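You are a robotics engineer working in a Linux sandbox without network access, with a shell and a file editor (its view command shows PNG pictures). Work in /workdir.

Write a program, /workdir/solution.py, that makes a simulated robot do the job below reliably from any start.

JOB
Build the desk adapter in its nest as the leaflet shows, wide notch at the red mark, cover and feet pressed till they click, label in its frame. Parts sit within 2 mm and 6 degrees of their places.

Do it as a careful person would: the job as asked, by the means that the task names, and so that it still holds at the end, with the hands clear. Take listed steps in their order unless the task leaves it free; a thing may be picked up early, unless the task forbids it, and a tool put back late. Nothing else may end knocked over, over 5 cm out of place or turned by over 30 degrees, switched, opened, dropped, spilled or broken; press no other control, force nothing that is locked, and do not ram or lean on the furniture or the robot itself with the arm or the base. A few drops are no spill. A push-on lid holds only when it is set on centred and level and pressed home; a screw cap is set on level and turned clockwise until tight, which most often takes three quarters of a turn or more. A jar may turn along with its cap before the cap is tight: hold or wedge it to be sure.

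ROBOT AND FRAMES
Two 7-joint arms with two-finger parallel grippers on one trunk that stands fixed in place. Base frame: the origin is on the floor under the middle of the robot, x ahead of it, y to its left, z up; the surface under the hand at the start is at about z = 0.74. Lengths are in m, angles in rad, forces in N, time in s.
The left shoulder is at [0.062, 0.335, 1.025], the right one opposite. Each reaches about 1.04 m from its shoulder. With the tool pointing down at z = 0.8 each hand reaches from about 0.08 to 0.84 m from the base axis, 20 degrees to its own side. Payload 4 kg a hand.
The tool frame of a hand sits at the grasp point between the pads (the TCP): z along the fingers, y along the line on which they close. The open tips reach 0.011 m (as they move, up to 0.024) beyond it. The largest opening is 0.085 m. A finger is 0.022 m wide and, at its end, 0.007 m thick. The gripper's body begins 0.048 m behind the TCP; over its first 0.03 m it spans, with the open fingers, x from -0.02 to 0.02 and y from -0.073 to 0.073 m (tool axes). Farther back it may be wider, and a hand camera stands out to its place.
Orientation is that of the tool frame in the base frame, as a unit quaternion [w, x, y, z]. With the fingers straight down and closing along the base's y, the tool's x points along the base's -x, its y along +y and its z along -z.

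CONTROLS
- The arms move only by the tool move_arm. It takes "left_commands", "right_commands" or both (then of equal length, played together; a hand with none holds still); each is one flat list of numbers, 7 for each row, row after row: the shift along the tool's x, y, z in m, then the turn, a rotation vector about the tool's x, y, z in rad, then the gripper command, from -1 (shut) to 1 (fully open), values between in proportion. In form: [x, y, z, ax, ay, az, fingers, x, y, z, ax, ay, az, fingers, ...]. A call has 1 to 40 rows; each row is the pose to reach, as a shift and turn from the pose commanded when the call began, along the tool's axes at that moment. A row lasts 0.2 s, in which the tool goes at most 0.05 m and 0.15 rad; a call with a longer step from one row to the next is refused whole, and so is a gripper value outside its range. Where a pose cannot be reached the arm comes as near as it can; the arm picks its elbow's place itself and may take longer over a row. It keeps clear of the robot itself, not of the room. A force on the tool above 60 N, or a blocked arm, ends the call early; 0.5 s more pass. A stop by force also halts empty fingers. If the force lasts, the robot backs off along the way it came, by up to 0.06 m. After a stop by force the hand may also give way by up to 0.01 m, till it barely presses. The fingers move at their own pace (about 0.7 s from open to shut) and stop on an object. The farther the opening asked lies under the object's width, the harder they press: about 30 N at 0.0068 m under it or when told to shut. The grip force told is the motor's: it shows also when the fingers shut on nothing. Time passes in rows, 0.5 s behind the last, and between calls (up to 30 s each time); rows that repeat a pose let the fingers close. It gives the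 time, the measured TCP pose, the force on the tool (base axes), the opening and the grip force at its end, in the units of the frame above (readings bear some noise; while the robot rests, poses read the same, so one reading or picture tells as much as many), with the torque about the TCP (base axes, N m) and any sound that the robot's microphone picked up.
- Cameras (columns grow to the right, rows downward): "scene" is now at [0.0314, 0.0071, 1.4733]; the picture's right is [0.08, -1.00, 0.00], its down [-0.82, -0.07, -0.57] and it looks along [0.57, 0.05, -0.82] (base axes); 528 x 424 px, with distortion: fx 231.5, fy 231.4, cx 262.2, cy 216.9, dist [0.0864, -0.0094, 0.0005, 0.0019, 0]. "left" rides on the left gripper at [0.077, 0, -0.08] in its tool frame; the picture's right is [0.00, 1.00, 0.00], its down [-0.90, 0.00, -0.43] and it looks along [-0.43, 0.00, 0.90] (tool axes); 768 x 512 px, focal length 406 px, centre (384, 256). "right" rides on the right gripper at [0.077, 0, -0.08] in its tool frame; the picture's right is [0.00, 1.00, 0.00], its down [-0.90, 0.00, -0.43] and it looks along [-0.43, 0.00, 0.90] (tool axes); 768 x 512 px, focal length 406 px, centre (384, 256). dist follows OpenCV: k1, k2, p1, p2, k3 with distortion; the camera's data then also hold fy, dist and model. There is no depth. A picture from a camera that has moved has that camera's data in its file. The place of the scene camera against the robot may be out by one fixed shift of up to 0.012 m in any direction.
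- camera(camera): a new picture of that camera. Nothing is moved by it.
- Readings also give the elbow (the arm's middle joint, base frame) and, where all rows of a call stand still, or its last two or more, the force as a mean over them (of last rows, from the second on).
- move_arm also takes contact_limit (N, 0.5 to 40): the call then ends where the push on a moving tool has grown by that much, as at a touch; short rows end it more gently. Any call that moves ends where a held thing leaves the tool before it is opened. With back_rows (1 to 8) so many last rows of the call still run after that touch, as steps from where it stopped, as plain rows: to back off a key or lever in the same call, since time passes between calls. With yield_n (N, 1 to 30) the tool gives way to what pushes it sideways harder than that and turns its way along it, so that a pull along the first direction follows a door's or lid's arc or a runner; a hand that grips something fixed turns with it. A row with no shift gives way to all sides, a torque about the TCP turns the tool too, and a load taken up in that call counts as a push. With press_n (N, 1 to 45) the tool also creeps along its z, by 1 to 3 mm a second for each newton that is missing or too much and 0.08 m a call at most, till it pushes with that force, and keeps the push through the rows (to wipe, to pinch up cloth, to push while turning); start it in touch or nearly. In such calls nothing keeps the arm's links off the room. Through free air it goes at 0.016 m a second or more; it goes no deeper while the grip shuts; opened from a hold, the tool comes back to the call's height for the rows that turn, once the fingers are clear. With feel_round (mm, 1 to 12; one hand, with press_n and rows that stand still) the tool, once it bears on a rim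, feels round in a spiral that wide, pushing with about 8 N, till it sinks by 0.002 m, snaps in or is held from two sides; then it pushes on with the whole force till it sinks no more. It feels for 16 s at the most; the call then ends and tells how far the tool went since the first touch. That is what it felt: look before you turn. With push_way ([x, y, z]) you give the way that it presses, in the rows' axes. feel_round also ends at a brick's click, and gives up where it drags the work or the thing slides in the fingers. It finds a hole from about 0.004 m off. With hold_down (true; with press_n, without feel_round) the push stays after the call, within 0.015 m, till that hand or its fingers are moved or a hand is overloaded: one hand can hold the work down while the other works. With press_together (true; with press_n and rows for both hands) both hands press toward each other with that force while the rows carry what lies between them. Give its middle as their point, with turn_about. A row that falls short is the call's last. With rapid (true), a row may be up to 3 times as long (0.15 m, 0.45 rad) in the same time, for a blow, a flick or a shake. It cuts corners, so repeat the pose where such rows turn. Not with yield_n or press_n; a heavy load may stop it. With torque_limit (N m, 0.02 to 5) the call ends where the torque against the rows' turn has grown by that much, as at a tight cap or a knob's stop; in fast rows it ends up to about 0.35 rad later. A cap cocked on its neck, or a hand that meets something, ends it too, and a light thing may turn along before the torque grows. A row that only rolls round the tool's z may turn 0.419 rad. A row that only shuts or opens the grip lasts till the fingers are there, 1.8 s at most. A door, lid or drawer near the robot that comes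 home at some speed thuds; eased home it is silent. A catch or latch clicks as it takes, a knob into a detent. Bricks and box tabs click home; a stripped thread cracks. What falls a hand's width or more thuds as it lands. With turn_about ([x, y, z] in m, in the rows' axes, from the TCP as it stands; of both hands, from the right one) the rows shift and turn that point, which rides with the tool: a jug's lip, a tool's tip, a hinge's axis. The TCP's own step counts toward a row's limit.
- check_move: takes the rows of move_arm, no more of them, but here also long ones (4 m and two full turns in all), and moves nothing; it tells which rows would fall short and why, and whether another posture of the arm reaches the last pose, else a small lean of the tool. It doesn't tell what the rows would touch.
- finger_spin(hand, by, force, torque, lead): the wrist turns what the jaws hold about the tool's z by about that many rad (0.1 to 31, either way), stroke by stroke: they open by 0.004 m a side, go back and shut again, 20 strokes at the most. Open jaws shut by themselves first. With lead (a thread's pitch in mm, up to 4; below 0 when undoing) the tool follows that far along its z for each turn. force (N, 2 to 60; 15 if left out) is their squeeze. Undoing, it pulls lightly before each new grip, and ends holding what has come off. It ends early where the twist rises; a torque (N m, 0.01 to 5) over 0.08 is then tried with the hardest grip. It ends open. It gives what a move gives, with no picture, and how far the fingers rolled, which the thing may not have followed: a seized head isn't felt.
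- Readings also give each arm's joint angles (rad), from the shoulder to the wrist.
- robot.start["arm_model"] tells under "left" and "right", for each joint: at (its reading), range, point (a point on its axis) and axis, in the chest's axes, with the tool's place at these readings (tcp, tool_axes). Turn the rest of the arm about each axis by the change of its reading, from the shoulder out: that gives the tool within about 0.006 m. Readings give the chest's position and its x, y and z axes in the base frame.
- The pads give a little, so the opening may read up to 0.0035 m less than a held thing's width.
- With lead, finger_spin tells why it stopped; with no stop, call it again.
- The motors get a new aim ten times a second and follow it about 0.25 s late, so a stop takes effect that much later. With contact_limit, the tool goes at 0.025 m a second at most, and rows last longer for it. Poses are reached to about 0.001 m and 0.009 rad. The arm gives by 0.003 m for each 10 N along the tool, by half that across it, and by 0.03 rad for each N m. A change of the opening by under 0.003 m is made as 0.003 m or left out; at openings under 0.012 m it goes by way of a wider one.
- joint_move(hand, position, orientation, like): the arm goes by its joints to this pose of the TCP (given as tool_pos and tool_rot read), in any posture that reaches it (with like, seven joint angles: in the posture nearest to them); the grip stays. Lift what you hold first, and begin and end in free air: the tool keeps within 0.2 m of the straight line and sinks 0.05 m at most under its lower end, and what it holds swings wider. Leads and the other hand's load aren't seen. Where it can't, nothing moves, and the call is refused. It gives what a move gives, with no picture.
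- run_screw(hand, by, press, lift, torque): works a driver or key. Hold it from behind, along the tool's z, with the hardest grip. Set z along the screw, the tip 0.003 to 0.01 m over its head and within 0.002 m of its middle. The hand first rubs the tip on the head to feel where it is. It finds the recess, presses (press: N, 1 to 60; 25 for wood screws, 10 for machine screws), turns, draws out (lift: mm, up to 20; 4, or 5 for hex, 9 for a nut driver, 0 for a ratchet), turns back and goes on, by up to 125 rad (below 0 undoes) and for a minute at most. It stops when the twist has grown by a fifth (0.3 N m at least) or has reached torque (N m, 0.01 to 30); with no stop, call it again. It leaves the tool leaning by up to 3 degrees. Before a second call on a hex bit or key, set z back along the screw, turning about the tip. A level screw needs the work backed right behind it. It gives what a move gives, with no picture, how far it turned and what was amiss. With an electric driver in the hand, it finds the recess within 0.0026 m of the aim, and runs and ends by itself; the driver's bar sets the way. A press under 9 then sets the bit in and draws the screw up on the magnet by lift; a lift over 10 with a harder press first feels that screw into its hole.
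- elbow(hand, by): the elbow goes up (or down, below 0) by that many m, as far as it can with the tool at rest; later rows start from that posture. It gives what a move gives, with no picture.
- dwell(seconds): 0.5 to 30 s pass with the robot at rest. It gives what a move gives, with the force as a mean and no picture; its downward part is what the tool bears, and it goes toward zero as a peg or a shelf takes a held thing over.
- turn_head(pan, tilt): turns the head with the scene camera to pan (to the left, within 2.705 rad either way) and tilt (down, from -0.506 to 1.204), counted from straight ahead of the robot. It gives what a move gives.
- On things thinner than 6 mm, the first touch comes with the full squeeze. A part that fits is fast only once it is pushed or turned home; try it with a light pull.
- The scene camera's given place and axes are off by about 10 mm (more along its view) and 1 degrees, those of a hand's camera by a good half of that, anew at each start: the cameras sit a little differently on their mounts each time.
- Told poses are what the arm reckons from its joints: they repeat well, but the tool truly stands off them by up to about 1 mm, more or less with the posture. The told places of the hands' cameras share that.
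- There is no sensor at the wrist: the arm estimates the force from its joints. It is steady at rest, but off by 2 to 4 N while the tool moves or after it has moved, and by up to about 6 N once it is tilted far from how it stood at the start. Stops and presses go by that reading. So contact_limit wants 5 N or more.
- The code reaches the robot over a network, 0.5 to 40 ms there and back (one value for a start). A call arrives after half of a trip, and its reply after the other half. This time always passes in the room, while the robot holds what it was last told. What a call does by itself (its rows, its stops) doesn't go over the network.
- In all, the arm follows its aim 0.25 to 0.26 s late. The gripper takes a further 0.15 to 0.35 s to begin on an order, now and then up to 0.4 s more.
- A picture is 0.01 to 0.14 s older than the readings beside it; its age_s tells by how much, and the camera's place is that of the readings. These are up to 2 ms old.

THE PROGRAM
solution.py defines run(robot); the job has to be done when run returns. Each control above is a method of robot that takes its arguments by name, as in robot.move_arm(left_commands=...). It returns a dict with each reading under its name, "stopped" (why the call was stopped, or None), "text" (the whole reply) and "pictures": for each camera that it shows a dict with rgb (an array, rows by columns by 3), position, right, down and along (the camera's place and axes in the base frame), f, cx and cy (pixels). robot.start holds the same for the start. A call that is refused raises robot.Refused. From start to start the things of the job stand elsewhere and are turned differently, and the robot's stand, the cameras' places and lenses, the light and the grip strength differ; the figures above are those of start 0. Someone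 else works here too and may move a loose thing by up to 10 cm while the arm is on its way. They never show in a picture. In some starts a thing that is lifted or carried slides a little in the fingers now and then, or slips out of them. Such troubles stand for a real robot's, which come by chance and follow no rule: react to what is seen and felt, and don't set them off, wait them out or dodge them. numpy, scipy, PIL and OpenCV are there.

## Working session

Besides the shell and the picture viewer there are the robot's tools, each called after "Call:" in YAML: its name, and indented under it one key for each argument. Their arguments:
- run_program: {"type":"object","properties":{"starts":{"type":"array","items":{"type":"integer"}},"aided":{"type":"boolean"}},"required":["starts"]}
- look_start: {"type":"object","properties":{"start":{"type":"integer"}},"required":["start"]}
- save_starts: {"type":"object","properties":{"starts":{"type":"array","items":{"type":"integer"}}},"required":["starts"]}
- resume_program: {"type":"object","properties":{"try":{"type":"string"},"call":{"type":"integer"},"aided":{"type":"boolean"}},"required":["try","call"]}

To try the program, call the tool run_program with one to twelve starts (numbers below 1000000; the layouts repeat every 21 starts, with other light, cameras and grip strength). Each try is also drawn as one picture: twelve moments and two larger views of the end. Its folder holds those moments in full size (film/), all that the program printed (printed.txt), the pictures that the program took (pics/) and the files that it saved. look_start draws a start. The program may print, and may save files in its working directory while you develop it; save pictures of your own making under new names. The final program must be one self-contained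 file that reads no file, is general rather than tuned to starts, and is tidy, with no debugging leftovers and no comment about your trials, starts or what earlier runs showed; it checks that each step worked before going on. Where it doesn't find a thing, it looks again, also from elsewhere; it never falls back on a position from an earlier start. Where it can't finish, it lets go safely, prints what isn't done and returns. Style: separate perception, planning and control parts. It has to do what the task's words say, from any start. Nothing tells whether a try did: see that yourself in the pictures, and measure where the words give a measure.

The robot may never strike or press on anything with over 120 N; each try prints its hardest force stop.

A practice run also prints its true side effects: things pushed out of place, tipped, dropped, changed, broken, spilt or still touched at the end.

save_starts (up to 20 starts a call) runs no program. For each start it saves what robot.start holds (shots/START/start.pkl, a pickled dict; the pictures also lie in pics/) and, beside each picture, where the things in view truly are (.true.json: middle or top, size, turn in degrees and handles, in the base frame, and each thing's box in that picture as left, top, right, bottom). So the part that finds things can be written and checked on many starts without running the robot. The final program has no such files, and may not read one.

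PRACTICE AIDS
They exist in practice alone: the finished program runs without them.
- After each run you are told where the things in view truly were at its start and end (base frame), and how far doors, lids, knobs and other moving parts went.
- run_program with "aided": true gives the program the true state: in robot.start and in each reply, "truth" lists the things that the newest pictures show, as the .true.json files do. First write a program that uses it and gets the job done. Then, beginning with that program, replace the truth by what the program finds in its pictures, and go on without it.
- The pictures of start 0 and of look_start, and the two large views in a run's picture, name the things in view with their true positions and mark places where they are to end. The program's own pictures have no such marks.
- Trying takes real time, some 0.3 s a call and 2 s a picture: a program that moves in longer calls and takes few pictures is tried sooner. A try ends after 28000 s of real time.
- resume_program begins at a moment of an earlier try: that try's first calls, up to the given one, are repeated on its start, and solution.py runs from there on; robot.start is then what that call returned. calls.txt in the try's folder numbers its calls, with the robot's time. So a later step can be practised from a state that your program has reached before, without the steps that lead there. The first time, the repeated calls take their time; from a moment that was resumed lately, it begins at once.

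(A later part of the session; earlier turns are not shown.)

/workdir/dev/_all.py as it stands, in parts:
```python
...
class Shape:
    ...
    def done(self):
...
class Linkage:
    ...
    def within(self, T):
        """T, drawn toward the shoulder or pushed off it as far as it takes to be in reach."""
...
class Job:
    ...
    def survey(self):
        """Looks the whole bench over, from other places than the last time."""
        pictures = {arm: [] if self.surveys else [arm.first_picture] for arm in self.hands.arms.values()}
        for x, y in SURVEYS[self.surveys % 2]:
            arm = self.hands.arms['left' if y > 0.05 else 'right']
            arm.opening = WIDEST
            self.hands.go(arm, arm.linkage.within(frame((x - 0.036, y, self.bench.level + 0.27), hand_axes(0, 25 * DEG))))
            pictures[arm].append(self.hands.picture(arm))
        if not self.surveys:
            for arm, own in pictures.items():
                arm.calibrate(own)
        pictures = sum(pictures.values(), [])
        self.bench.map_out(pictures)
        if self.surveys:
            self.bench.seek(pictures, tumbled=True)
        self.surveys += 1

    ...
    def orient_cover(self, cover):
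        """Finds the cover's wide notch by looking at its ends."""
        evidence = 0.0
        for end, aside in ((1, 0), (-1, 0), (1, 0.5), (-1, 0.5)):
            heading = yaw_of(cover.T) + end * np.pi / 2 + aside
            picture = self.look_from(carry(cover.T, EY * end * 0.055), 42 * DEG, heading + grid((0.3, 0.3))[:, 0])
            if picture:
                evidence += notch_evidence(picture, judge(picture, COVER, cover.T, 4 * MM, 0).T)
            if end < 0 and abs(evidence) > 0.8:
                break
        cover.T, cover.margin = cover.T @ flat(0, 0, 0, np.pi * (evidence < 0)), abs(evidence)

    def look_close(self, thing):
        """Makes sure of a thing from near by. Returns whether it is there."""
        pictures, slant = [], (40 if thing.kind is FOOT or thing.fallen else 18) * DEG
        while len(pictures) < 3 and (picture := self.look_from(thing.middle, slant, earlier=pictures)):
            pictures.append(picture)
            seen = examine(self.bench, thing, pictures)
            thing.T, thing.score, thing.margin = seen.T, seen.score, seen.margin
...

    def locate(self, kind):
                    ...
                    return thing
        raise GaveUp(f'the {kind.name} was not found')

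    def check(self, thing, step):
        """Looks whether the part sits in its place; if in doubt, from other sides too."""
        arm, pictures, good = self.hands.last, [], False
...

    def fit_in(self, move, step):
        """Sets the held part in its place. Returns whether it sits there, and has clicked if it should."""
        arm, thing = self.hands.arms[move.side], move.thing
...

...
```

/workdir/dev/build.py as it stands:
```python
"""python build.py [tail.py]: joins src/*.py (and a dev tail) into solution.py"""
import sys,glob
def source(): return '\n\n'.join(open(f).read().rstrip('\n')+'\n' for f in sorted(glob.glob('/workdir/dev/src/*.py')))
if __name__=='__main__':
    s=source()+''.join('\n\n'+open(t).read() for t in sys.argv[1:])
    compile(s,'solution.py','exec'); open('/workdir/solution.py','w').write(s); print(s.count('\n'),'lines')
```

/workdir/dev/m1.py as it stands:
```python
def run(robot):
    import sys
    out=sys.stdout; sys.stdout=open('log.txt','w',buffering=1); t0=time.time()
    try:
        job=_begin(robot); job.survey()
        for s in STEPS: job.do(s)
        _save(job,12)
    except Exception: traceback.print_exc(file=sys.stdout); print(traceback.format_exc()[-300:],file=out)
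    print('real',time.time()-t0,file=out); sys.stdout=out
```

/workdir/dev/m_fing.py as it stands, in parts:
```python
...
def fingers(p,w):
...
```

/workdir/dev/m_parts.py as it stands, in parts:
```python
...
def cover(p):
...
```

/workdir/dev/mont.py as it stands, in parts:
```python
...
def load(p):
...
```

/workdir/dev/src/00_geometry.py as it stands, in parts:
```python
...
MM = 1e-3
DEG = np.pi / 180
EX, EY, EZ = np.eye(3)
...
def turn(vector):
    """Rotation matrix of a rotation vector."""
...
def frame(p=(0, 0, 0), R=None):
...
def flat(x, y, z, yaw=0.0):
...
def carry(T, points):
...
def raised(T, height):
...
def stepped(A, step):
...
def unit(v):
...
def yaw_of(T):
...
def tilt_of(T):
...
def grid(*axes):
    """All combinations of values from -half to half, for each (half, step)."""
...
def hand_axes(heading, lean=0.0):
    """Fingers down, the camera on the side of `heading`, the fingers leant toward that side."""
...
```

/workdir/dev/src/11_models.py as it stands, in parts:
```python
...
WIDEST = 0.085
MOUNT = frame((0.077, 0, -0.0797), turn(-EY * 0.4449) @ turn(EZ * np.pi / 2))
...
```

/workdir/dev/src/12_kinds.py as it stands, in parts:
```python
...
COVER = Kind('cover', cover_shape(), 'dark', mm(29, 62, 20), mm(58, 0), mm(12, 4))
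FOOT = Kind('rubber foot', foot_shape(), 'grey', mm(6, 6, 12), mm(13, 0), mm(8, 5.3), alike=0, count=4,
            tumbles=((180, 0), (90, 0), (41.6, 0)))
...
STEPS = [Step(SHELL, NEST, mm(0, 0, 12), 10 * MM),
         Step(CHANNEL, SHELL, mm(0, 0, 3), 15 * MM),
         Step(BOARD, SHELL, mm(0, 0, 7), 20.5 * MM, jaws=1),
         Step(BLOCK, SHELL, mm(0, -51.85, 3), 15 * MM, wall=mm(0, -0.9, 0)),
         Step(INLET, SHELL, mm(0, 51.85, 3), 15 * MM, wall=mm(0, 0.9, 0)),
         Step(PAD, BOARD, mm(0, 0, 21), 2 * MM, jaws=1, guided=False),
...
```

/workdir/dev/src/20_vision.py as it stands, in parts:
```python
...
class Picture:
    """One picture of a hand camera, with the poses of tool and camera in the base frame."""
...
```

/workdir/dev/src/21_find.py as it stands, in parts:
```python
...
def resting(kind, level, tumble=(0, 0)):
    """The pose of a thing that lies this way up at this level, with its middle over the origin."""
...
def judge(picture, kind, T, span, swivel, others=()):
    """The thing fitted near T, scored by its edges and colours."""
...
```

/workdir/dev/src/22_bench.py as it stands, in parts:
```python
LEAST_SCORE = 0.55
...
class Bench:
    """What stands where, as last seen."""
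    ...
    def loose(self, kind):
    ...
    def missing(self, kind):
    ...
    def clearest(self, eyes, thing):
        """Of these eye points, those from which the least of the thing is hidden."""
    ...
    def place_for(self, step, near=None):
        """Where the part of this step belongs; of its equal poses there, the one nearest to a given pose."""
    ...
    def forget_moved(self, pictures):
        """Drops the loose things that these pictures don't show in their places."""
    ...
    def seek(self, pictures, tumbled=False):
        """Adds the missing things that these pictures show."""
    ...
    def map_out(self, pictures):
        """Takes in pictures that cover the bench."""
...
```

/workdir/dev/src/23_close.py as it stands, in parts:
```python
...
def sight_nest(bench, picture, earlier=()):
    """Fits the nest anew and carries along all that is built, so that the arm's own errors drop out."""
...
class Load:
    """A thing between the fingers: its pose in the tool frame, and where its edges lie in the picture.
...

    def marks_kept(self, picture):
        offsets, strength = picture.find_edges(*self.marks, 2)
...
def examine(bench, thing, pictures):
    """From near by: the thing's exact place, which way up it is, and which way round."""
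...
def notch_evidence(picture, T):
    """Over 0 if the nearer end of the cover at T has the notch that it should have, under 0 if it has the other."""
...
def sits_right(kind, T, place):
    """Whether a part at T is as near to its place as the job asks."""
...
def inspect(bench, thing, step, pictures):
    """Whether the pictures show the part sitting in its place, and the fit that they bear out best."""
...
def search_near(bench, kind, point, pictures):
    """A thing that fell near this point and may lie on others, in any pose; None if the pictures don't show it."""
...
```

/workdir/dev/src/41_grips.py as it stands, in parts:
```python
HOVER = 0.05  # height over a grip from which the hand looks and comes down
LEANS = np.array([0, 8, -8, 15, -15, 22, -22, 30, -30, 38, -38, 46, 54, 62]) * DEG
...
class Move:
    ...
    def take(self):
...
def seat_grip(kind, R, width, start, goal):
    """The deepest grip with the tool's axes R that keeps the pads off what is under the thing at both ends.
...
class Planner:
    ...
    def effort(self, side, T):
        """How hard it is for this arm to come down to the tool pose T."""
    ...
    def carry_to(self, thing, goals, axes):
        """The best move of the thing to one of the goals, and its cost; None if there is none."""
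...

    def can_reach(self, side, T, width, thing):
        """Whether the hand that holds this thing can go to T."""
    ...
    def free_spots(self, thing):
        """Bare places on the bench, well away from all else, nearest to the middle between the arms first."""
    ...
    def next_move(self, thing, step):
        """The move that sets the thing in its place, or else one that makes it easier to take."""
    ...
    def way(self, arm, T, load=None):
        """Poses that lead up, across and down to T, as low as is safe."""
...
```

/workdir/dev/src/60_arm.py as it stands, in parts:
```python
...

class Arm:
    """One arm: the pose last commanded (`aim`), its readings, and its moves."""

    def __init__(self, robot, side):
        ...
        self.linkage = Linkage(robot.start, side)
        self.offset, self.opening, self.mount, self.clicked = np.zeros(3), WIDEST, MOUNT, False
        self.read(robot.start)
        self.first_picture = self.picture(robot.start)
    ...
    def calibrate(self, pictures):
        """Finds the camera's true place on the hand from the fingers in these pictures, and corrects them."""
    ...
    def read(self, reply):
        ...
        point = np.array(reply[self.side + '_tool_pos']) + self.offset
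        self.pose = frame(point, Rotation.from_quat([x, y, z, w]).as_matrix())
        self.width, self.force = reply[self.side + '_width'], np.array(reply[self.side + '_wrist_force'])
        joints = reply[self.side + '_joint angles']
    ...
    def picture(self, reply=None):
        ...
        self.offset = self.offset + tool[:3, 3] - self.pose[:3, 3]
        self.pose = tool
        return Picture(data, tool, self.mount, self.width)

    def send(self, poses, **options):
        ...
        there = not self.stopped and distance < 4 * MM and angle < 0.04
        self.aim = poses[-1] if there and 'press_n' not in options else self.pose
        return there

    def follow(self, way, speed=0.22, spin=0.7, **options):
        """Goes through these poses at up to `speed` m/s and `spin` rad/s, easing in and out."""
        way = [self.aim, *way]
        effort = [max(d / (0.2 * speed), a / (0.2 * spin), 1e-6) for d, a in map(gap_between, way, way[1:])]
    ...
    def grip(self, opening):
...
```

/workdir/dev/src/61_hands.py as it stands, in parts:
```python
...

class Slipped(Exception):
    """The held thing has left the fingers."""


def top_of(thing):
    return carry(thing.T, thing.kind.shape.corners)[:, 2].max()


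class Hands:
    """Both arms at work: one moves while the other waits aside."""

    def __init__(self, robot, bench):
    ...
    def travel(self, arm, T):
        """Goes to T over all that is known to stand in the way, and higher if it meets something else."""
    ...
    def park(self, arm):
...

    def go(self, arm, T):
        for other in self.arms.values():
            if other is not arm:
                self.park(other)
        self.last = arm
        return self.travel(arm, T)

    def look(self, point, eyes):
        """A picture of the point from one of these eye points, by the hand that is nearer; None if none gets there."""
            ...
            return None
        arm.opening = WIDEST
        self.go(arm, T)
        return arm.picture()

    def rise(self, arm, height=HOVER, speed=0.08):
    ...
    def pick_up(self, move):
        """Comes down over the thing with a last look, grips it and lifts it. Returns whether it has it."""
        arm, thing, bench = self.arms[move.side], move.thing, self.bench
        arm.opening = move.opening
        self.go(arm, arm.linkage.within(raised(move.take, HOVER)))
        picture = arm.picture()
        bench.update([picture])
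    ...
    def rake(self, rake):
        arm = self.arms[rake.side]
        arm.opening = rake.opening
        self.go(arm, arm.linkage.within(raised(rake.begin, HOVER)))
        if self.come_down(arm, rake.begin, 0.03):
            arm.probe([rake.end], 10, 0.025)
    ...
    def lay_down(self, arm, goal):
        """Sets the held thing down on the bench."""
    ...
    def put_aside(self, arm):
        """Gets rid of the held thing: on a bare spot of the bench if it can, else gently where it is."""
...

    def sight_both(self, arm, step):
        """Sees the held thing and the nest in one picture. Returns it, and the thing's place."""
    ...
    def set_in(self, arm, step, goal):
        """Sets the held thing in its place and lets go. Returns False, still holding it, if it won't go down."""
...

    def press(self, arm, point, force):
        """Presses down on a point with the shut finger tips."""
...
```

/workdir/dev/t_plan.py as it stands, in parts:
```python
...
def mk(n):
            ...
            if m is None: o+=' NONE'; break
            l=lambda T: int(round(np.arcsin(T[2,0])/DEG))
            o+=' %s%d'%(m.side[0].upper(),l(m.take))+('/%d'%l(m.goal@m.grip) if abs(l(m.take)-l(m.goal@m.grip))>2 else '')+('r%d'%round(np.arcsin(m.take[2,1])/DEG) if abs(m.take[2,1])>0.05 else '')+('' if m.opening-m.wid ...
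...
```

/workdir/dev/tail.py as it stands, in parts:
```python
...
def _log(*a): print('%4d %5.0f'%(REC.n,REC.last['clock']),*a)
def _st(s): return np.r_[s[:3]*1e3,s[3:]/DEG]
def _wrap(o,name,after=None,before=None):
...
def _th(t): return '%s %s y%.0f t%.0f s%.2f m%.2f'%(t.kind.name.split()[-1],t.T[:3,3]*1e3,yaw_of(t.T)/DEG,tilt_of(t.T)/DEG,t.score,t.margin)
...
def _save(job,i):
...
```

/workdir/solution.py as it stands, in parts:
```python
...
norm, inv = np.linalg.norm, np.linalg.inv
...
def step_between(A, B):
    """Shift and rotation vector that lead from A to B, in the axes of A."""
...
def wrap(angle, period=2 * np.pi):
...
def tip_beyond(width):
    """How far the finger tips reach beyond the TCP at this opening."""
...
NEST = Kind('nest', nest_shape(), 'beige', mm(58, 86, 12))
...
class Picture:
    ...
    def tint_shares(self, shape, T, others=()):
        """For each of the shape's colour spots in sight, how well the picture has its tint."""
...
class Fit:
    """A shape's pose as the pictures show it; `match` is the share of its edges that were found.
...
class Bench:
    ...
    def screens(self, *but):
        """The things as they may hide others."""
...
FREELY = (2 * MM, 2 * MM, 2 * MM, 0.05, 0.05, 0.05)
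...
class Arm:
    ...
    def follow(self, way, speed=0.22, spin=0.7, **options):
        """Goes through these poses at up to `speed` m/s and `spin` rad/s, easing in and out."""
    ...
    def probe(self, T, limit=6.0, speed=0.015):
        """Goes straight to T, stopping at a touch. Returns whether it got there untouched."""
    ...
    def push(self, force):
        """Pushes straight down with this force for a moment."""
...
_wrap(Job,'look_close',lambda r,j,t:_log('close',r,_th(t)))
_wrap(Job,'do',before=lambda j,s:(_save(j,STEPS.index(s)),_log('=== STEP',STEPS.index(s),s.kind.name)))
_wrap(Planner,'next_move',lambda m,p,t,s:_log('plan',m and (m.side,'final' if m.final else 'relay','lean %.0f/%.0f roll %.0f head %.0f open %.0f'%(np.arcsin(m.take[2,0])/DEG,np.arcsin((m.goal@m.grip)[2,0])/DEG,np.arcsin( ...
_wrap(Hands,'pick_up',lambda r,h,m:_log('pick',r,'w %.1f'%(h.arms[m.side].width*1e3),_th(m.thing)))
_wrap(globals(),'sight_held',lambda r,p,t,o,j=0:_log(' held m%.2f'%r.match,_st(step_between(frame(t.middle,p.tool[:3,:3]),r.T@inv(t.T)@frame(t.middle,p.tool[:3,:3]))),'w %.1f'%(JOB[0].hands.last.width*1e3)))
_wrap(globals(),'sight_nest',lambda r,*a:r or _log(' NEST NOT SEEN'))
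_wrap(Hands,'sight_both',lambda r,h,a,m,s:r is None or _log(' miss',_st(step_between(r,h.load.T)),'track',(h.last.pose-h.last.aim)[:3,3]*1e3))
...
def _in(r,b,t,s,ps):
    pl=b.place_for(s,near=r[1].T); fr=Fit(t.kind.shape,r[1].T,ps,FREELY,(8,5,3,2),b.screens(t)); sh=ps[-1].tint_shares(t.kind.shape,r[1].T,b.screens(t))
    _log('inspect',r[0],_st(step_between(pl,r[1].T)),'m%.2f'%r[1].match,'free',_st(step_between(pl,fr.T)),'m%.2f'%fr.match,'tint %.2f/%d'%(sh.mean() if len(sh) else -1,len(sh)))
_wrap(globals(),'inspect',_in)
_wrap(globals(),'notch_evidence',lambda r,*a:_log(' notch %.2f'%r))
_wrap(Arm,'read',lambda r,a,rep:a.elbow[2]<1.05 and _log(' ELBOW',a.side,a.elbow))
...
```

```bash
cd /workdir/dev; grep -h "pick True" ../runs/01[56]_start*/log.txt | awk '{print $7, $6}' | sort | uniq -c | awk '{printf "%s %s(%s); ", $2,$3,$1}'; echo; grep -h "left the tool" ../runs/01[56]_start*/log.txt | cut -c1-300 | head -3
python - <<'E'
import re
p='src/60_arm.py'; s=open(p).read()
s=s.replace('''class Arm:
    """One arm: the pose last commanded (`aim`), its readings, and its moves."""
''','''class Slipped(Exception):
    """The held thing has left the fingers."""

    def __init__(self, arm, thing):
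        super().__init__(f'the {thing.kind.name} slipped out of the fingers')
        self.arm, self.thing = arm, thing


class Arm:
    """One arm: the pose last commanded (`aim`), its readings, what it holds (`load`), and its moves."""
''')
s=s.replace('''self.mount, self.clicked = np.zeros(3), WIDEST, MOUNT, False
''','''self.mount = np.zeros(3), WIDEST, MOUNT
        self.load, self.clicked = None, False
''')
s=s.replace('''        self.pose = frame(point, Rotation.from_quat([x, y, z, w]).as_matrix())
''','''        self.stands_at(frame(point, Rotation.from_quat([x, y, z, w]).as_matrix()))
''')
s=s.replace('''        self.pose = tool
        return Picture(data, tool, self.mount, self.width)
''','''        self.stands_at(tool)
        return Picture(data, tool, self.mount, self.width)

    def stands_at(self, pose):
        self.pose = pose
        if self.load:
            self.load.thing.T = pose @ self.load.pose

    def holds(self, width):
        """Whether the opening is that of a thing of this width, given that the pads give a little."""
        return abs(self.width - width + 1.5 * MM) < 3.5 * MM
''')
s=s.replace('''        self.aim = poses[-1] if there and 'press_n' not in options else self.pose
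        return there
''','''        self.aim = poses[-1] if there and 'press_n' not in options else self.pose
        if self.load and ('left the tool' in (self.stopped or '') or not self.holds(self.load.width)):
            lost, self.load = self.load.thing, None
            raise Slipped(self, lost)
        return there
''')
open(p,'w').write(s)
p='src/61_hands.py'; s=open(p).read()
s=s.replace('''class Slipped(Exception):
    """The held thing has left the fingers."""


''','')
open(p,'w').write(s)
E
cat > src/80_job.py <<'E'
# ============================================================================================= Job

SURVEYS = (((0.72, 0.30), (0.48, 0.28), (0.60, 0.06), (0.72, -0.18), (0.48, -0.14)),
           ((0.80, 0.42), (0.60, 0.40), (0.40, 0.10), (0.78, 0.10), (0.60, -0.32), (0.40, -0.28)))
ALL_ROUND = np.arange(12) * 30 * DEG


class GaveUp(Exception):
    pass


class Job:
    def __init__(self, robot):
        self.bench = Bench()
        self.hands = Hands(robot, self.bench)
        self.surveys = 0

    def survey(self):
        """Looks the whole bench over, from other places than the last time."""
        pictures = {arm: [] if self.surveys else [arm.first_picture] for arm in self.hands.arms.values()}
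        for x, y in SURVEYS[self.surveys % 2]:
            arm = self.hands.arms['left' if y > 0.05 else 'right']
            self.hands.go(arm, arm.linkage.within(frame((x - 0.036, y, self.bench.level + 0.27), hand_axes(0, 25 * DEG))), WIDEST)
            pictures[arm].append(arm.picture())
        if not self.surveys:
            for arm, own in pictures.items():
                arm.calibrate(own)
        pictures = sum(pictures.values(), [])
        self.bench.map_out(pictures)
        if self.surveys:
            self.bench.seek(pictures, tumbled=True)
        self.surveys += 1

    def look_from(self, point, slant, distance=0.17, headings=ALL_ROUND, earlier=(), thing=None):
        """A picture of the point, from another side than the earlier ones; None if no hand gets there."""
        for tilt, farther in ((slant, 0), (slant / 2, 0.03), (slant + 0.2, 0.08)):
            eyes = [point + (distance + farther) * (turn(EZ * heading) @ turn(EY * tilt) @ EZ) for heading in headings]
            eyes = [eye for eye in eyes if all(unit((eye - point)[:2]) @ unit((p.eye - point)[:2]) < 0.4 for p in earlier)]
            picture = eyes and self.hands.look(point, self.bench.clearest(eyes, thing) if thing else eyes)
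            if picture:
                return picture
        return None

    def look_about(self, kind, point, fallen):
        """Looks for a thing that was moved from this point, or has fallen near it."""
        bench, pictures = self.bench, []
        point, wanted = np.r_[point[:2], bench.level], bench.missing(kind)
        while len(pictures) < 2 and (picture := self.look_from(point, 20 * DEG, 0.26, earlier=pictures)):
            pictures.append(picture)
            bench.forget_moved([picture])
            bench.seek(pictures, fallen)
            if bench.missing(kind) < wanted:
                return
        if fallen and pictures:
            bench.things += filter(None, [search_near(bench, kind, point, pictures)])

    def orient_cover(self, cover):
        """Finds the cover's wide notch by looking at its ends."""
        evidence = 0.0
        for end, aside in ((1, 0), (-1, 0), (1, 0.5), (-1, 0.5)):
            headings = yaw_of(cover.T) + end * np.pi / 2 + aside + grid((0.3, 0.3))[:, 0]
            picture = self.look_from(carry(cover.T, EY * end * 0.055), 42 * DEG, headings=headings)
            if picture:
                evidence += notch_evidence(picture, judge(picture, COVER, cover.T, 4 * MM, 0).T)
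            if end < 0 and abs(evidence) > 0.8:
                break
        cover.T, cover.margin = cover.T @ flat(0, 0, 0, np.pi * (evidence < 0)), abs(evidence)

    def look_close(self, thing):
        """Makes sure of a thing from near by. Returns whether it is there."""
        pictures, slant = [], (40 if thing.kind is FOOT or thing.fallen else 18) * DEG
        least, margin = LEAST_SCORE + 0.08 * thing.fallen, 0.05 * (thing.kind is not COVER)
        while len(pictures) < 3 and (picture := self.look_from(thing.middle, slant, earlier=pictures, thing=thing)):
            pictures.append(picture)
            seen = examine(self.bench, thing, pictures)
            thing.T, thing.score, thing.margin = seen.T, seen.score, seen.margin
            if seen.score < LEAST_SCORE - 0.1 or seen.score > least and seen.margin >= margin and len(pictures) > thing.fallen:
                break
        if thing.score < least:
            self.bench.things.remove(thing)
            self.bench.mistaken.append(thing)
            self.look_about(thing.kind, thing.middle, thing.fallen)
        elif thing.kind is COVER:
            self.orient_cover(thing)
        return thing.score >= least

    def locate(self, kind):
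        """A loose thing of this kind, just seen from near by."""
        for _ in range(7):
            if not self.bench.loose(kind):
                self.survey()
            thing = max(self.bench.loose(kind), key=lambda thing: thing.score, default=None)
            if thing is None:
                self.bench.mistaken.clear()
            elif self.look_close(thing):
                return thing
        raise GaveUp(f'the {kind.name} was not found')

    def check(self, arm, thing, step):
        """Looks whether the part sits in its place; if in doubt, from other sides too."""
        pictures, good = [], False
        arm.grip(WIDEST)
        picture = arm.picture()
        while picture:
            sight_nest(self.bench, picture, pictures)
            pictures.append(picture)
            good, fit = inspect(self.bench, thing, step, pictures)
            thing.T, thing.score = fit.T, fit.match
            picture = not good and len(pictures) < 3 and self.look_from(thing.middle, 30 * DEG, earlier=pictures, thing=thing)
        return good

    def fit_in(self, arm, step, goal):
        """Sets the held part in its place. Returns whether it sits there, and has clicked if it should."""
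        thing = arm.load.thing
        if not self.hands.set_in(arm, step, goal):
            self.hands.put_aside(arm)
            return False
        good, ready = self.check(arm, thing, step), arm.aim
        if not step.press:
            return good
        place = self.bench.place_for(step, near=thing.T)
        if not arm.clicked and sits_right(thing.kind, raised(thing.T, -step.snap), place):
            self.hands.go(arm, raised(goal @ self.hands.grip_last, HOVER))
            self.hands.press(arm, carry(place, EZ * thing.kind.shape.bounds[1, 2]), step.press + 10)
            self.check(arm, thing, step)
        return arm.clicked

    def carry_out(self, move, step):
        """Makes one move toward a step. Returns whether the step is done."""
        arm = self.hands.arms[move.side]
        if isinstance(move, Rake):
            self.hands.rake(move)
            self.bench.things.remove(move.thing)
            self.look_about(step.kind, move.thing.middle, False)
        elif self.hands.pick_up(move):
            if move.final:
                return self.fit_in(arm, step, move.goal)
            self.hands.lay_down(arm, move.goal)
            move.thing.fallen |= tilt_of(move.goal) > 0.3
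        elif move.thing not in self.bench.things:
            self.look_about(step.kind, move.thing.middle, False)
        return False

    def recover(self, slip):
        """Draws the hand back from a thing that it has lost, and looks where that went."""
        self.hands.rise(slip.arm)
        self.bench.things.remove(slip.thing)
        self.look_about(slip.thing.kind, slip.thing.middle, True)

    def do(self, step):
        for attempt in range(12):
            if attempt % 4 == 3:
                self.survey()
            thing = self.locate(step.kind)
            move = self.hands.planner.next_move(thing, step)
            try:
                if move and self.carry_out(move, step):
                    thing.built = True
                    return
            except Slipped as slip:
                self.recover(slip)
        raise GaveUp(f'the {step.kind.name} could not be set in')

    def run(self):
        self.survey()
        for step in STEPS:
            self.do(step)


def run(robot):
    Job(robot).run()
E
```

```text
block 15.8(1); block 16.0(4); block 16.3(1); block 16.4(1); board 30.4(5); board 30.9(1); can 34.7(1); can 34.8(1); channel 50.7(3); channel 50.8(3); cover 58.0(3); foot 12.3(2); foot 12.4(1); foot 12.7(1); inlet 23.9(4); inlet 24.1(2); pad 23.9(3); pad 24.1(1); shell 47.9(1); shell 58.0(6); shell 58.1(2); 
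      #131 {} stopped in row 6 (right hand): the held thing left the tool; the commanded pose is now the measured one
      #39 {} stopped in row 4 (right hand): the held thing left the tool; the commanded pose is now the measured one
```

```bash
cd /workdir/dev; python - <<'E'
p='src/61_hands.py'; s=open(p).read()
s=s.replace('''    def go(self, arm, T):
        for other in self.arms.values():
            if other is not arm:
                self.park(other)
        self.last = arm
        return self.travel(arm, T)
''','''    def go(self, arm, T, opening=None):
        for other in self.arms.values():
            if other is not arm:
                self.park(other)
        self.last, arm.opening = arm, arm.opening if opening is None else opening
        return self.travel(arm, T)
''')
s=s.replace('''        arm.opening = WIDEST
        self.go(arm, T)
        return arm.picture()
''','''        self.go(arm, T, WIDEST)
        return arm.picture()
''')
s=s.replace('''        arm.opening = move.opening
        self.go(arm, arm.linkage.within(raised(move.take, HOVER)))
''','''        self.go(arm, arm.linkage.within(raised(move.take, HOVER)), move.opening)
''')
s=s.replace('''        arm.opening = rake.opening
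        self.go(arm, arm.linkage.within(raised(rake.begin, HOVER)))
''','''        self.go(arm, arm.linkage.within(raised(rake.begin, HOVER)), rake.opening)
''')
i=s.index('    def press(self')
s=s[:i]+'''    def press(self, point, force):
        """Presses down on a point with shut finger tips. Returns whether something clicked."""
        side, T = self.planner.fingertip_on(point)
        arm = self.arms[side]
        arm.clicked = False
        self.go(arm, raised(T, 0.025), 0.0)
        arm.follow([raised(T, 7 * MM)], speed=0.08)
        arm.probe([raised(stepped(T, arm.lag), -6 * MM)], 6, 0.01)
        arm.push(force)
        self.rise(arm)
        return arm.clicked
'''
open(p,'w').write(s)
p='src/41_grips.py'; s=open(p).read()
s=s.replace('''    def can_reach(self''','''    def fingertip_on(self, point, sides=None):
        """The hand and the tool pose that best set the shut finger tips on a point."""
        options = []
        for side, heading, lean in itertools.product(sides or self.linkages, np.arange(12) * 30 * DEG, LEANS[LEANS >= 0]):
            R = hand_axes(heading, lean)
            tip = (tip_beyond(0) + MM - 5.1 * MM) * R[:, 2] - 5.8 * MM * R[:, 0] * (lean > 0) - 5.1 * MM * EZ
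            T = frame(point - tip, R)
            options.append((self.effort(side, T) + abs(wrap(heading)) / 10, side, T))
        return min(options, key=lambda option: option[0])[1:]

    def can_reach(self''')
open(p,'w').write(s)
p='src/80_job.py'; s=open(p).read()
a=s.index("        good, ready = self.check"); b=s.index("    def carry_out")
s=s[:a]+'''        clicked, good = arm.clicked, self.check(arm, thing, step)
        if step.press and not clicked and sits_right(thing.kind, raised(thing.T, -step.snap), self.bench.place_for(step, thing.T)):
            clicked = self.hands.press(carry(thing.T, EZ * thing.kind.shape.bounds[1, 2]), step.press + 10)
            self.check(self.hands.last, thing, step)
        return clicked if step.press else good

'''+s[b:]
open(p,'w').write(s)
E
cat > hooks.py <<'E'
_wrap(Arm,'picture',_pic)
_wrap(Arm,'calibrate',lambda r,a,p:_log('mount',a.side,r,_st(step_between(MOUNT,a.mount))))
_wrap(Job,'survey',lambda r,j:_log('survey','; '.join(_th(t) for t in j.bench.things if not t.built)))
_wrap(Job,'look_close',lambda r,j,t:_log('close',r,_th(t)))
_wrap(Job,'look_about',lambda r,j,k,p,f:_log('ABOUT',f,'; '.join(_th(t) for t in j.bench.loose(k))))
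_wrap(Job,'recover',before=lambda j,s:_log('SLIP',_th(s.thing)))
_wrap(Job,'do',before=lambda j,s:(_save(j,STEPS.index(s)),_log('=== STEP',STEPS.index(s),s.kind.name)))
_wrap(Planner,'next_move',lambda m,p,t,s:_log('plan',m and (('RAKE',m.side,m.begin[:3,3],m.end[:3,3]) if isinstance(m,Rake) else (m.side,'final' if m.final else 'relay','lean %.0f/%.0f roll %.0f head %.0f open %.0f'%(np.arcsin(m.take[2,0])/DEG,np.arcsin((m.goal@m.grip)[2,0])/DEG,np.arcsin(m.take[2,1])/DEG,np.arctan2((m.goal@m.grip)[1,0],(m.goal@m.grip)[0,0])/DEG,(m.opening-m.width)*1e3)))))
_wrap(Hands,'pick_up',lambda r,h,m:_log('pick',r,'w %.1f'%(h.arms[m.side].width*1e3),_th(m.thing)))
_f0=Load.take
def _tk(l,fit,p,o):
    b=p.tool@l.pose; c=frame(carry(b,EZ*l.thing.kind.hold[0]),p.tool[:3,:3]); first=not hasattr(l,'marks'); _f0(l,fit,p,o)
    _log(' held' if first else ' SLID','m%.2f'%fit.match,_st(step_between(c,fit.T@inv(b)@c)),'marks',len(l.marks[0]))
Load.take=_tk
_wrap(Load,'marks_kept',lambda r,l,p:setattr(l,'kept',r))
_wrap(globals(),'sight_nest',lambda r,*a:r or _log(' NEST NOT SEEN'))
_wrap(Hands,'sight_both',lambda r,h,a,s:_log(' miss',_st(step_between(r[1],a.load.thing.T)),'lag',(a.aim-a.pose)[:3,3]*1e3,'k%.2f'%a.load.kept))
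_wrap(Hands,'press',lambda r,h,*k:_log('PRESS',r))
_wrap(Hands,'put_aside',before=lambda h,a:_log('ASIDE'))
_wrap(Hands,'set_in',lambda r,h,a,*k:_log('set_in',r,'click',a.clicked))
_wrap(Arm,'probe',lambda r,a,way,*k,**kw:_log(' probe',r,'F',a.force,'end',(a.pose-way[-1])[:3,3]*1e3))
def _in(r,b,t,s,ps):
    pl=b.place_for(s,near=r[1].T); fr=Fit(t.kind.shape,r[1].T,ps,FREELY,(8,5,3,2),b.screens(t)); sh=ps[-1].tint_shares(t.kind.shape,r[1].T,b.screens(t))
    _log('inspect',r[0],_st(step_between(pl,r[1].T)),'m%.2f'%r[1].match,'free',_st(step_between(pl,fr.T)),'m%.2f'%fr.match,'tint %.2f/%d'%(sh.mean() if len(sh) else -1,len(sh)))
_wrap(globals(),'inspect',_in)
_wrap(globals(),'notch_evidence',lambda r,*a:_log(' notch %.2f'%r))
_wrap(Arm,'read',lambda r,a,rep:a.elbow[2]<1.05 and _log(' ELBOW',a.side,a.elbow))
E
python - <<'E'
p='/workdir/dev/t_plan.py'; s=open(p).read()
s=s.replace("            l=lambda T","            if isinstance(m,Rake): o+=' RAKE%s%d'%(m.side[0],np.arcsin(m.begin[2,0])/DEG); th.T=m.end@inv(m.begin)@th.T; continue\n            l=lambda T")
open(p,'w').write(s)
E
python build.py tail.py hooks.py m1.py; python -m pyflakes ../solution.py 2>/dev/null | head; time python t_plan.py 14 4 0 1 3
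```

```text
2089 lines
14 t2 shel L0 | chan RAKEr22 L38 | boar L0 | bloc L0 | inle L0 | pad L0 | can L0 | cove L0 | foot L0 | foot L0 | foot L0 | foot L0
4 t5 shel R0 | chan L0 | boar L0 | bloc L-8 | inle R8 | pad L0 | can R0 | cove L0 | foot L8 | foot NONE | foot L0 | foot L0
0 t1 shel L0 | chan R0 | boar L0 | bloc R-8 | inle L-8 | pad L0 | can R0 | cove L0 | foot L0 | foot L0 | foot L0 | foot L0
1 t1 shel R0 | chan R0 | boar R0 | bloc R0 | inle R-8 | pad L8 | can R8 | cove L0 | foot L15 | foot R15 | foot R8 | foot L15
3 t2 shel L54 | chan L15 | boar L0 | bloc R15 | inle L15 | pad L0 | can L0 | cove L0 | foot L8 | foot L0 | foot R15
real	0m12.960s
user	0m12.884s
sys	0m0.204s
```

```bash
cd /workdir/dev; cat > t8.py <<'E'
from t_plan import *
n=int(sys.argv[1]); b,pl=mk(n)
for st in STEPS[:8]:
    if b.loose(st.kind): th=b.loose(st.kind)[0]; th.T=b.place_for(st); th.built=True
th=[t for t in b.loose(FOOT) if tilt_of(t.T)>1][0]; print(th.T[:3,3],[t.T[:3,3] for t in b.loose(FOOT)])
print(len(pl.free_spots(th)))
for tumble in FOOT.tumbles:
    rests=[flat(*spot[:2],0,k*np.pi/4)@resting(FOOT,b.level,tumble) for spot in pl.free_spots(th) for k in range(8)]
    o=sorted(pl.options(th,rests,[0]),key=lambda o:o[0]); print(tumble,len(o),pl.carry_to(th,rests,[0])[0])
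    for cost,side,axis,R,T,ends in o[:3]: print('  ',round(cost,2),side,(T[:3,:3]@R)[:,2],seat_grip(FOOT,R,0.013,T,ends[0][1])[1:])
E
python t8.py 4; python t8.py 10; grep -n "foot" tab.txt | grep -i " 180" | head
```

```text
[0.718 0.055 0.752] [array([0.751, 0.131, 0.74 ]), array([0.718, 0.055, 0.752]), array([0.71 , 0.357, 0.74 ]), array([0.646, 0.171, 0.74 ])]
5
(180, 0) 149 1.3655936753415867
   0.16 left [ 0.163  0.059 -0.985] (np.float64(0.0012500000000000002), np.float64(0.0))
   0.16 left [ 0.173 -0.008 -0.985] (np.float64(0.0012500000000000002), np.float64(0.0))
   0.16 left [ 0.157 -0.073 -0.985] (np.float64(0.0012500000000000002), np.float64(0.0))
(90, 0) 53 inf
   3.35 left [ 0.474  0.434 -0.766] (np.float64(-0.005887214986531705), np.float64(0.004359018733164632))
   3.35 left [ 0.604  0.22  -0.766] (np.float64(-0.005887214986531705), np.float64(0.004359018733164632))
   3.35 left [ 0.642 -0.028 -0.766] (np.float64(-0.005887214986531705), np.float64(0.004359018733164632))
(41.6, 0) 0 inf
[0.502 0.001 0.752] [array([0.604, 0.144, 0.74 ]), array([0.502, 0.001, 0.752]), array([0.663, 0.302, 0.74 ]), array([0.627, 0.212, 0.74 ])]
5
(180, 0) 314 0.8749090939519627
   0.0 left [-0.  0. -1.] (np.float64(0.0025), np.float64(-0.0))
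   0.0 left [ 0. -0. -1.] (np.float64(0.0022500000000000003), np.float64(0.0))
   0.0 left [ 0. -0. -1.] (np.float64(0.0022500000000000003), np.float64(0.0))
(90, 0) 94 6.932464171903775
   3.35 left [ 0.112  0.633 -0.766] (np.float64(-0.005887214986531705), np.float64(0.004359018733164632))
   3.35 left [ 0.345  0.542 -0.766] (np.float64(-0.005887214986531705), np.float64(0.004359018733164632))
   3.35 left [ 0.527  0.369 -0.766] (np.float64(-0.005887214986531705), np.float64(0.004359018733164632))
(41.6, 0) 0 inf
30:    rubber foot [0.77, -0.07, 0.746] [0.013, 0.013, 0.012] 180.0 0
77:    rubber foot [0.718, 0.055, 0.746] [0.013, 0.013, 0.012] -25.0 180
178:    rubber foot [0.502, 0.001, 0.746] [0.013, 0.013, 0.012] -10.0 180
196:    rubber foot [0.595, 0.215, 0.746] [0.013, 0.013, 0.012] -98.0 180
296:    rubber foot [0.737, -0.045, 0.746] [0.013, 0.013, 0.012] 13.0 180
345:    rubber foot [0.589, 0.065, 0.746] [0.013, 0.013, 0.012] -39.0 180
378:    rubber foot [0.77, -0.07, 0.746] [0.013, 0.013, 0.012] 180.0 0
```

```bash
cd /workdir/dev
python build.py tail.py hooks.py m1.py
```

```text
2089 lines
```

Call:
run_program:
  starts: [0,1,3,14,2,10]

```text
start 0: the program ran to its end; ended at 436 s after 289 calls; force stops 0; side effects: none; picture: runs/017_start0/film.png
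truly, at the start (base frame, m): lower shell middle [0.424, -0.122, 0.749], turned 119.0 degrees; shield channel middle [0.697, -0.167, 0.752], turned -123.0 degrees; finished circuit board middle [0.403, -0.001, 0.75], turned 62.0 degrees; grey inlet middle [0.737, 0.03, 0.752], turned 7.0 degrees; orange output block middle [0.737, -0.069, 0.752], turned 153.0 degrees; blue thermal pad middle [0.706, 0.192, 0.759], turned -88.0 degrees; copper shield can middle [0.538, -0.197, 0.752], turned 22.0 degrees; rating label middle [0.529, 0.361, 0.816], turned -88.0 degrees; desk adapter cover middle [0.416, 0.137, 0.75], turned 26.0 degrees; rubber foot middle [0.584, 0.256, 0.746], turned -26.0 degrees; rubber foot middle [0.602, -0.015, 0.746], turned 26.0 degrees; rubber foot middle [0.503, 0.225, 0.746], turned -3.0 degrees; rubber foot middle [0.721, 0.37, 0.746], turned -37.0 degrees; label feeder middle [0.584, 0.362, 0.777], turned -88.0 degrees; brown capacitor middle [0.596, 0.521, 0.764], turned -90.0 degrees; mains inlet middle [0.532, 0.508, 0.758], turned -90.0 degrees
truly, at the end (base frame, m): lower shell middle [0.609, 0.085, 0.761], turned -90.0 degrees; orange output block middle [0.556, 0.085, 0.767], turned -90.0 degrees; rating label middle [0.529, 0.361, 0.816], turned -88.0 degrees; desk adapter cover middle [0.609, 0.085, 0.78], turned -90.0 degrees; rubber foot middle [0.658, 0.104, 0.793], turned -115.0 degrees; rubber foot middle [0.56, 0.066, 0.793], turned -61.0 degrees; rubber foot middle [0.56, 0.104, 0.793], turned -96.0 degrees; rubber foot middle [0.658, 0.066, 0.793], turned -130.0 degrees; small parts holder middle [0.705, 0.237, 0.749], turned -88.0 degrees; label feeder middle [0.584, 0.362, 0.777], turned -88.0 degrees; leaflet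 middle [0.884, 0.203, 0.873], turned -86.0 degrees; mains inlet middle [0.532, 0.508, 0.758], turned -90.0 degrees; brown capacitor middle [0.596, 0.521, 0.764], turned -90.0 degrees; yellow transformer middle [0.662, 0.515, 0.762], turned -90.0 degrees
real 787.6041162014008

start 1: the program ran to its end; ended at 920 s after 586 calls; force stops 0; side effects: none; picture: runs/017_start1/film.png
truly, at the start (base frame, m): lower shell middle [0.464, 0.012, 0.749], turned 86.0 degrees; shield channel middle [0.727, -0.187, 0.752], turned 100.0 degrees; finished circuit board middle [0.611, -0.233, 0.75], turned -53.0 degrees; grey inlet middle [0.537, -0.097, 0.752], turned 100.0 degrees; orange output block middle [0.459, -0.258, 0.752], turned 58.0 degrees; blue thermal pad middle [0.747, 0.137, 0.759], turned -87.0 degrees; copper shield can middle [0.759, -0.288, 0.752], turned -133.0 degrees; rating label middle [0.536, 0.276, 0.816], turned -91.0 degrees; desk adapter cover middle [0.613, 0.127, 0.75], turned 93.0 degrees; rubber foot middle [0.688, 0.057, 0.746], turned 3.0 degrees; rubber foot middle [0.793, -0.025, 0.746], turned 115.0 degrees; rubber foot middle [0.77, -0.07, 0.746], turned 180.0 degrees; rubber foot middle [0.781, 0.028, 0.746], turned 50.0 degrees; label feeder middle [0.591, 0.275, 0.777], turned -91.0 degrees
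truly, at the end (base frame, m): lower shell middle [0.661, -0.014, 0.761], turned -90.0 degrees; shield channel middle [0.661, -0.014, 0.767], turned 90.0 degrees; finished circuit board middle [0.661, -0.013, 0.769], turned -90.0 degrees; grey inlet middle [0.537, -0.097, 0.752], turned 100.0 degrees; orange output block middle [0.459, -0.258, 0.752], turned 58.0 degrees; blue thermal pad middle [0.747, 0.137, 0.759], turned -87.0 degrees; copper shield can middle [0.759, -0.288, 0.752], turned -133.0 degrees; rating label middle [0.536, 0.276, 0.816], turned -91.0 degrees; desk adapter cover middle [0.613, 0.127, 0.75], turned 93.0 degrees; rubber foot middle [0.688, 0.057, 0.746], turned 3.0 degrees; small parts holder middle [0.744, 0.182, 0.749], turned -87.0 degrees; label feeder middle [0.591, 0.275, 0.777], turned -91.0 degrees; leaflet middle [0.94, 0.093, 0.873], turned -88.0 degrees; mains inlet middle [0.582, 0.408, 0.758], turned -90.0 degrees; brown capacitor middle [0.646, 0.421, 0.764], turned -90.0 degrees; yellow transformer middle [0.712, 0.415, 0.762], turned -90.0 degrees
tion.py", line 2086, in run
    for s in STEPS: job.do(s)
                    ~~~~~~^^^
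  File "solution.py", line 2024, in g
    r=f(*a,**k)
  File "solution.py", line 1989, in do
    raise GaveUp(f'the {step.kind.name} could not be set in')
<run_path>.GaveUp: the circuit board could not be set in

real 1839.6146852970123

start 3: the program ran to its end; ended at 189 s after 102 calls; force stops 0; side effects: desk board is still touched; picture: runs/017_start3/film.png
truly, at the start (base frame, m): lower shell middle [0.794, -0.209, 0.749], turned -165.0 degrees; shield channel middle [0.785, 0.043, 0.752], turned -93.0 degrees; finished circuit board middle [0.494, -0.148, 0.75], turned -49.0 degrees; grey inlet middle [0.56, -0.244, 0.752], turned -147.0 degrees; orange output block middle [0.795, -0.063, 0.752], turned -53.0 degrees; blue thermal pad middle [0.664, 0.248, 0.759], turned -97.0 degrees; copper shield can middle [0.474, 0.045, 0.752], turned -161.0 degrees; rating label middle [0.47, 0.345, 0.816], turned -80.0 degrees; desk adapter cover middle [0.488, 0.196, 0.75], turned 174.0 degrees; rubber foot middle [0.528, 0.029, 0.746], turned 110.0 degrees; rubber foot middle [0.589, 0.007, 0.746], turned -43.0 degrees; rubber foot middle [0.563, 0.114, 0.746], turned 119.0 degrees; label feeder middle [0.524, 0.355, 0.777], turned -80.0 degrees; small parts holder middle [0.669, 0.293, 0.749], turned -97.0 degrees; mains inlet middle [0.582, 0.508, 0.758], turned -90.0 degrees
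truly, at the end (base frame, m): lower shell middle [0.661, 0.085, 0.761], turned -90.0 degrees; shield channel middle [0.661, 0.085, 0.767], turned -90.0 degrees; finished circuit board middle [0.577, -0.021, 0.839], turned -66.0 degrees; grey inlet middle [0.56, -0.244, 0.752], turned -147.0 degrees; blue thermal pad middle [0.664, 0.248, 0.759], turned -97.0 degrees; copper shield can middle [0.474, 0.045, 0.752], turned -161.0 degrees; rating label middle [0.47, 0.345, 0.816], turned -80.0 degrees; desk adapter cover middle [0.488, 0.196, 0.75], turned 174.0 degrees; small parts holder middle [0.669, 0.293, 0.749], turned -97.0 degrees; label feeder middle [0.524, 0.355, 0.777], turned -80.0 degrees; leaflet middle [0.945, 0.128, 0.873], turned -91.0 degrees
 'clock' in r else s.last
              ~^^^^^^
    return self._answer()
           ~~~~~~~~~~~~^^
Refused: row 1 steps farther than a row can; nothing moved

real 357.37523007392883

start 14: the program ran to its end; ended at 466 s after 305 calls; force stops 0; side effects: none; picture: runs/017_start14/film.png
truly, at the start (base frame, m): lower shell middle [0.58, -0.017, 0.749], turned -92.0 degrees; shield channel middle [0.854, -0.103, 0.752], turned -166.0 degrees; finished circuit board middle [0.407, -0.065, 0.75], turned -111.0 degrees; grey inlet middle [0.44, 0.117, 0.752], turned -174.0 degrees; orange output block middle [0.459, 0.061, 0.752], turned 1.0 degrees; blue thermal pad middle [0.682, 0.228, 0.759], turned -113.0 degrees; copper shield can middle [0.502, -0.106, 0.752], turned 101.0 degrees; rating label middle [0.498, 0.422, 0.816], turned -76.0 degrees; desk adapter cover middle [0.513, 0.267, 0.75], turned -86.0 degrees; rubber foot middle [0.372, 0.149, 0.746], turned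 177.0 degrees; rubber foot middle [0.48, 0.097, 0.746], turned -52.0 degrees; rubber foot middle [0.453, 0.371, 0.746], turned 64.0 degrees; rubber foot middle [0.604, 0.263, 0.746], turned -138.0 degrees; label feeder middle [0.551, 0.436, 0.777], turned -76.0 degrees; small parts holder middle [0.7, 0.269, 0.749], turned -113.0 degrees; mains inlet middle [0.532, 0.558, 0.758], turned -90.0 degrees
truly, at the end (base frame, m): lower shell middle [0.61, 0.135, 0.761], turned -91.0 degrees; rating label middle [0.498, 0.422, 0.816], turned -76.0 degrees; desk adapter cover middle [0.61, 0.135, 0.78], turned -90.0 degrees; rubber foot middle [0.561, 0.116, 0.793], turned 85.0 degrees; rubber foot middle [0.561, 0.154, 0.793], turned 128.0 degrees; small parts holder middle [0.7, 0.269, 0.749], turned -113.0 degrees; leaflet middle [0.885, 0.187, 0.873], turned -87.0 degrees; label feeder middle [0.551, 0.436, 0.777], turned -76.0 degrees
real 902.5000352859497

start 2: the program ran to its end; ended at 617 s after 393 calls; force stops 0; side effects: none; picture: runs/017_start2/film.png
truly, at the start (base frame, m): lower shell middle [0.435, 0.061, 0.749], turned 86.0 degrees; shield channel middle [0.526, -0.073, 0.752], turned -93.0 degrees; finished circuit board middle [0.676, -0.043, 0.75], turned 109.0 degrees; grey inlet middle [0.583, -0.135, 0.752], turned 10.0 degrees; orange output block middle [0.586, -0.184, 0.752], turned 134.0 degrees; blue thermal pad middle [0.713, 0.241, 0.759], turned -88.0 degrees; copper shield can middle [0.509, -0.166, 0.752], turned 159.0 degrees; rating label middle [0.536, 0.383, 0.816], turned -95.0 degrees; desk adapter cover middle [0.444, 0.174, 0.75], turned -44.0 degrees; rubber foot middle [0.746,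 0.115, 0.746], turned 175.0 degrees; rubber foot middle [0.497, 0.303, 0.746], turned -40.0 degrees; rubber foot middle [0.535, 0.282, 0.746], turned -155.0 degrees; label feeder middle [0.591, 0.379, 0.777], turned -95.0 degrees; small parts holder middle [0.711, 0.286, 0.749], turned -88.0 degrees; mains inlet middle [0.532, 0.508, 0.758], turned -90.0 degrees; brown capacitor middle [0.596, 0.521, 0.764], turned -90.0 degrees
truly, at the end (base frame, m): lower shell middle [0.61, 0.085, 0.761], turned -90.0 degrees; rating label middle [0.536, 0.383, 0.816], turned -95.0 degrees; desk adapter cover middle [0.61, 0.085, 0.78], turned -90.0 degrees; rubber foot middle [0.561, 0.065, 0.793], turned -168.0 degrees; rubber foot middle [0.561, 0.103, 0.793], turned 119.0 degrees; small parts holder middle [0.711, 0.286, 0.749], turned -88.0 degrees; leaflet middle [0.889, 0.112, 0.873], turned -91.0 degrees; label feeder middle [0.591, 0.379, 0.777], turned -95.0 degrees
real 1159.3724763393402

start 10: the program ran to its end; ended at 536 s after 327 calls; force stops 0; side effects: none; picture: runs/017_start10/film.png
truly, at the start (base frame, m): lower shell middle [0.525, -0.196, 0.749], turned -51.0 degrees; shield channel middle [0.613, -0.366, 0.752], turned -176.0 degrees; finished circuit board middle [0.539, -0.352, 0.75], turned -10.0 degrees; grey inlet middle [0.657, -0.258, 0.752], turned 21.0 degrees; orange output block middle [0.455, -0.051, 0.752], turned -178.0 degrees; blue thermal pad middle [0.715, 0.095, 0.759], turned -90.0 degrees; copper shield can middle [0.712, -0.145, 0.752], turned -111.0 degrees; rating label middle [0.456, 0.235, 0.816], turned -72.0 degrees; desk adapter cover middle [0.45, 0.089, 0.75], turned 63.0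 degrees; rubber foot middle [0.604, 0.144, 0.746], turned -68.0 degrees; rubber foot middle [0.502, 0.001, 0.746], turned -10.0 degrees; rubber foot middle [0.663, 0.302, 0.746], turned -39.0 degrees; rubber foot middle [0.627, 0.212, 0.746], turned 104.0 degrees; label feeder middle [0.509, 0.253, 0.777], turned -72.0 degrees; small parts holder middle [0.715, 0.14, 0.749], turned -90.0 degrees; mains inlet middle [0.532, 0.408, 0.758], turned -90.0 degrees
truly, at the end (base frame, m): lower shell middle [0.609, -0.015, 0.761], turned -90.0 degrees; rating label middle [0.456, 0.235, 0.816], turned -72.0 degrees; desk adapter cover middle [0.609, -0.015, 0.78], turned -90.0 degrees; rubber foot middle [0.56, -0.034, 0.793], turned -126.0 degrees; rubber foot middle [0.658, -0.034, 0.793], turned -80.0 degrees; rubber foot middle [0.56, 0.004, 0.793], turned -117.0 degrees; small parts holder middle [0.715, 0.14, 0.749], turned -90.0 degrees; label feeder middle [0.509, 0.253, 0.777], turned -72.0 degrees; leaflet middle [0.888, -0.07, 0.873], turned -90.0 degrees; mains inlet middle [0.532, 0.408, 0.758], turned -90.0 degrees
real 1018.2248883247375
```

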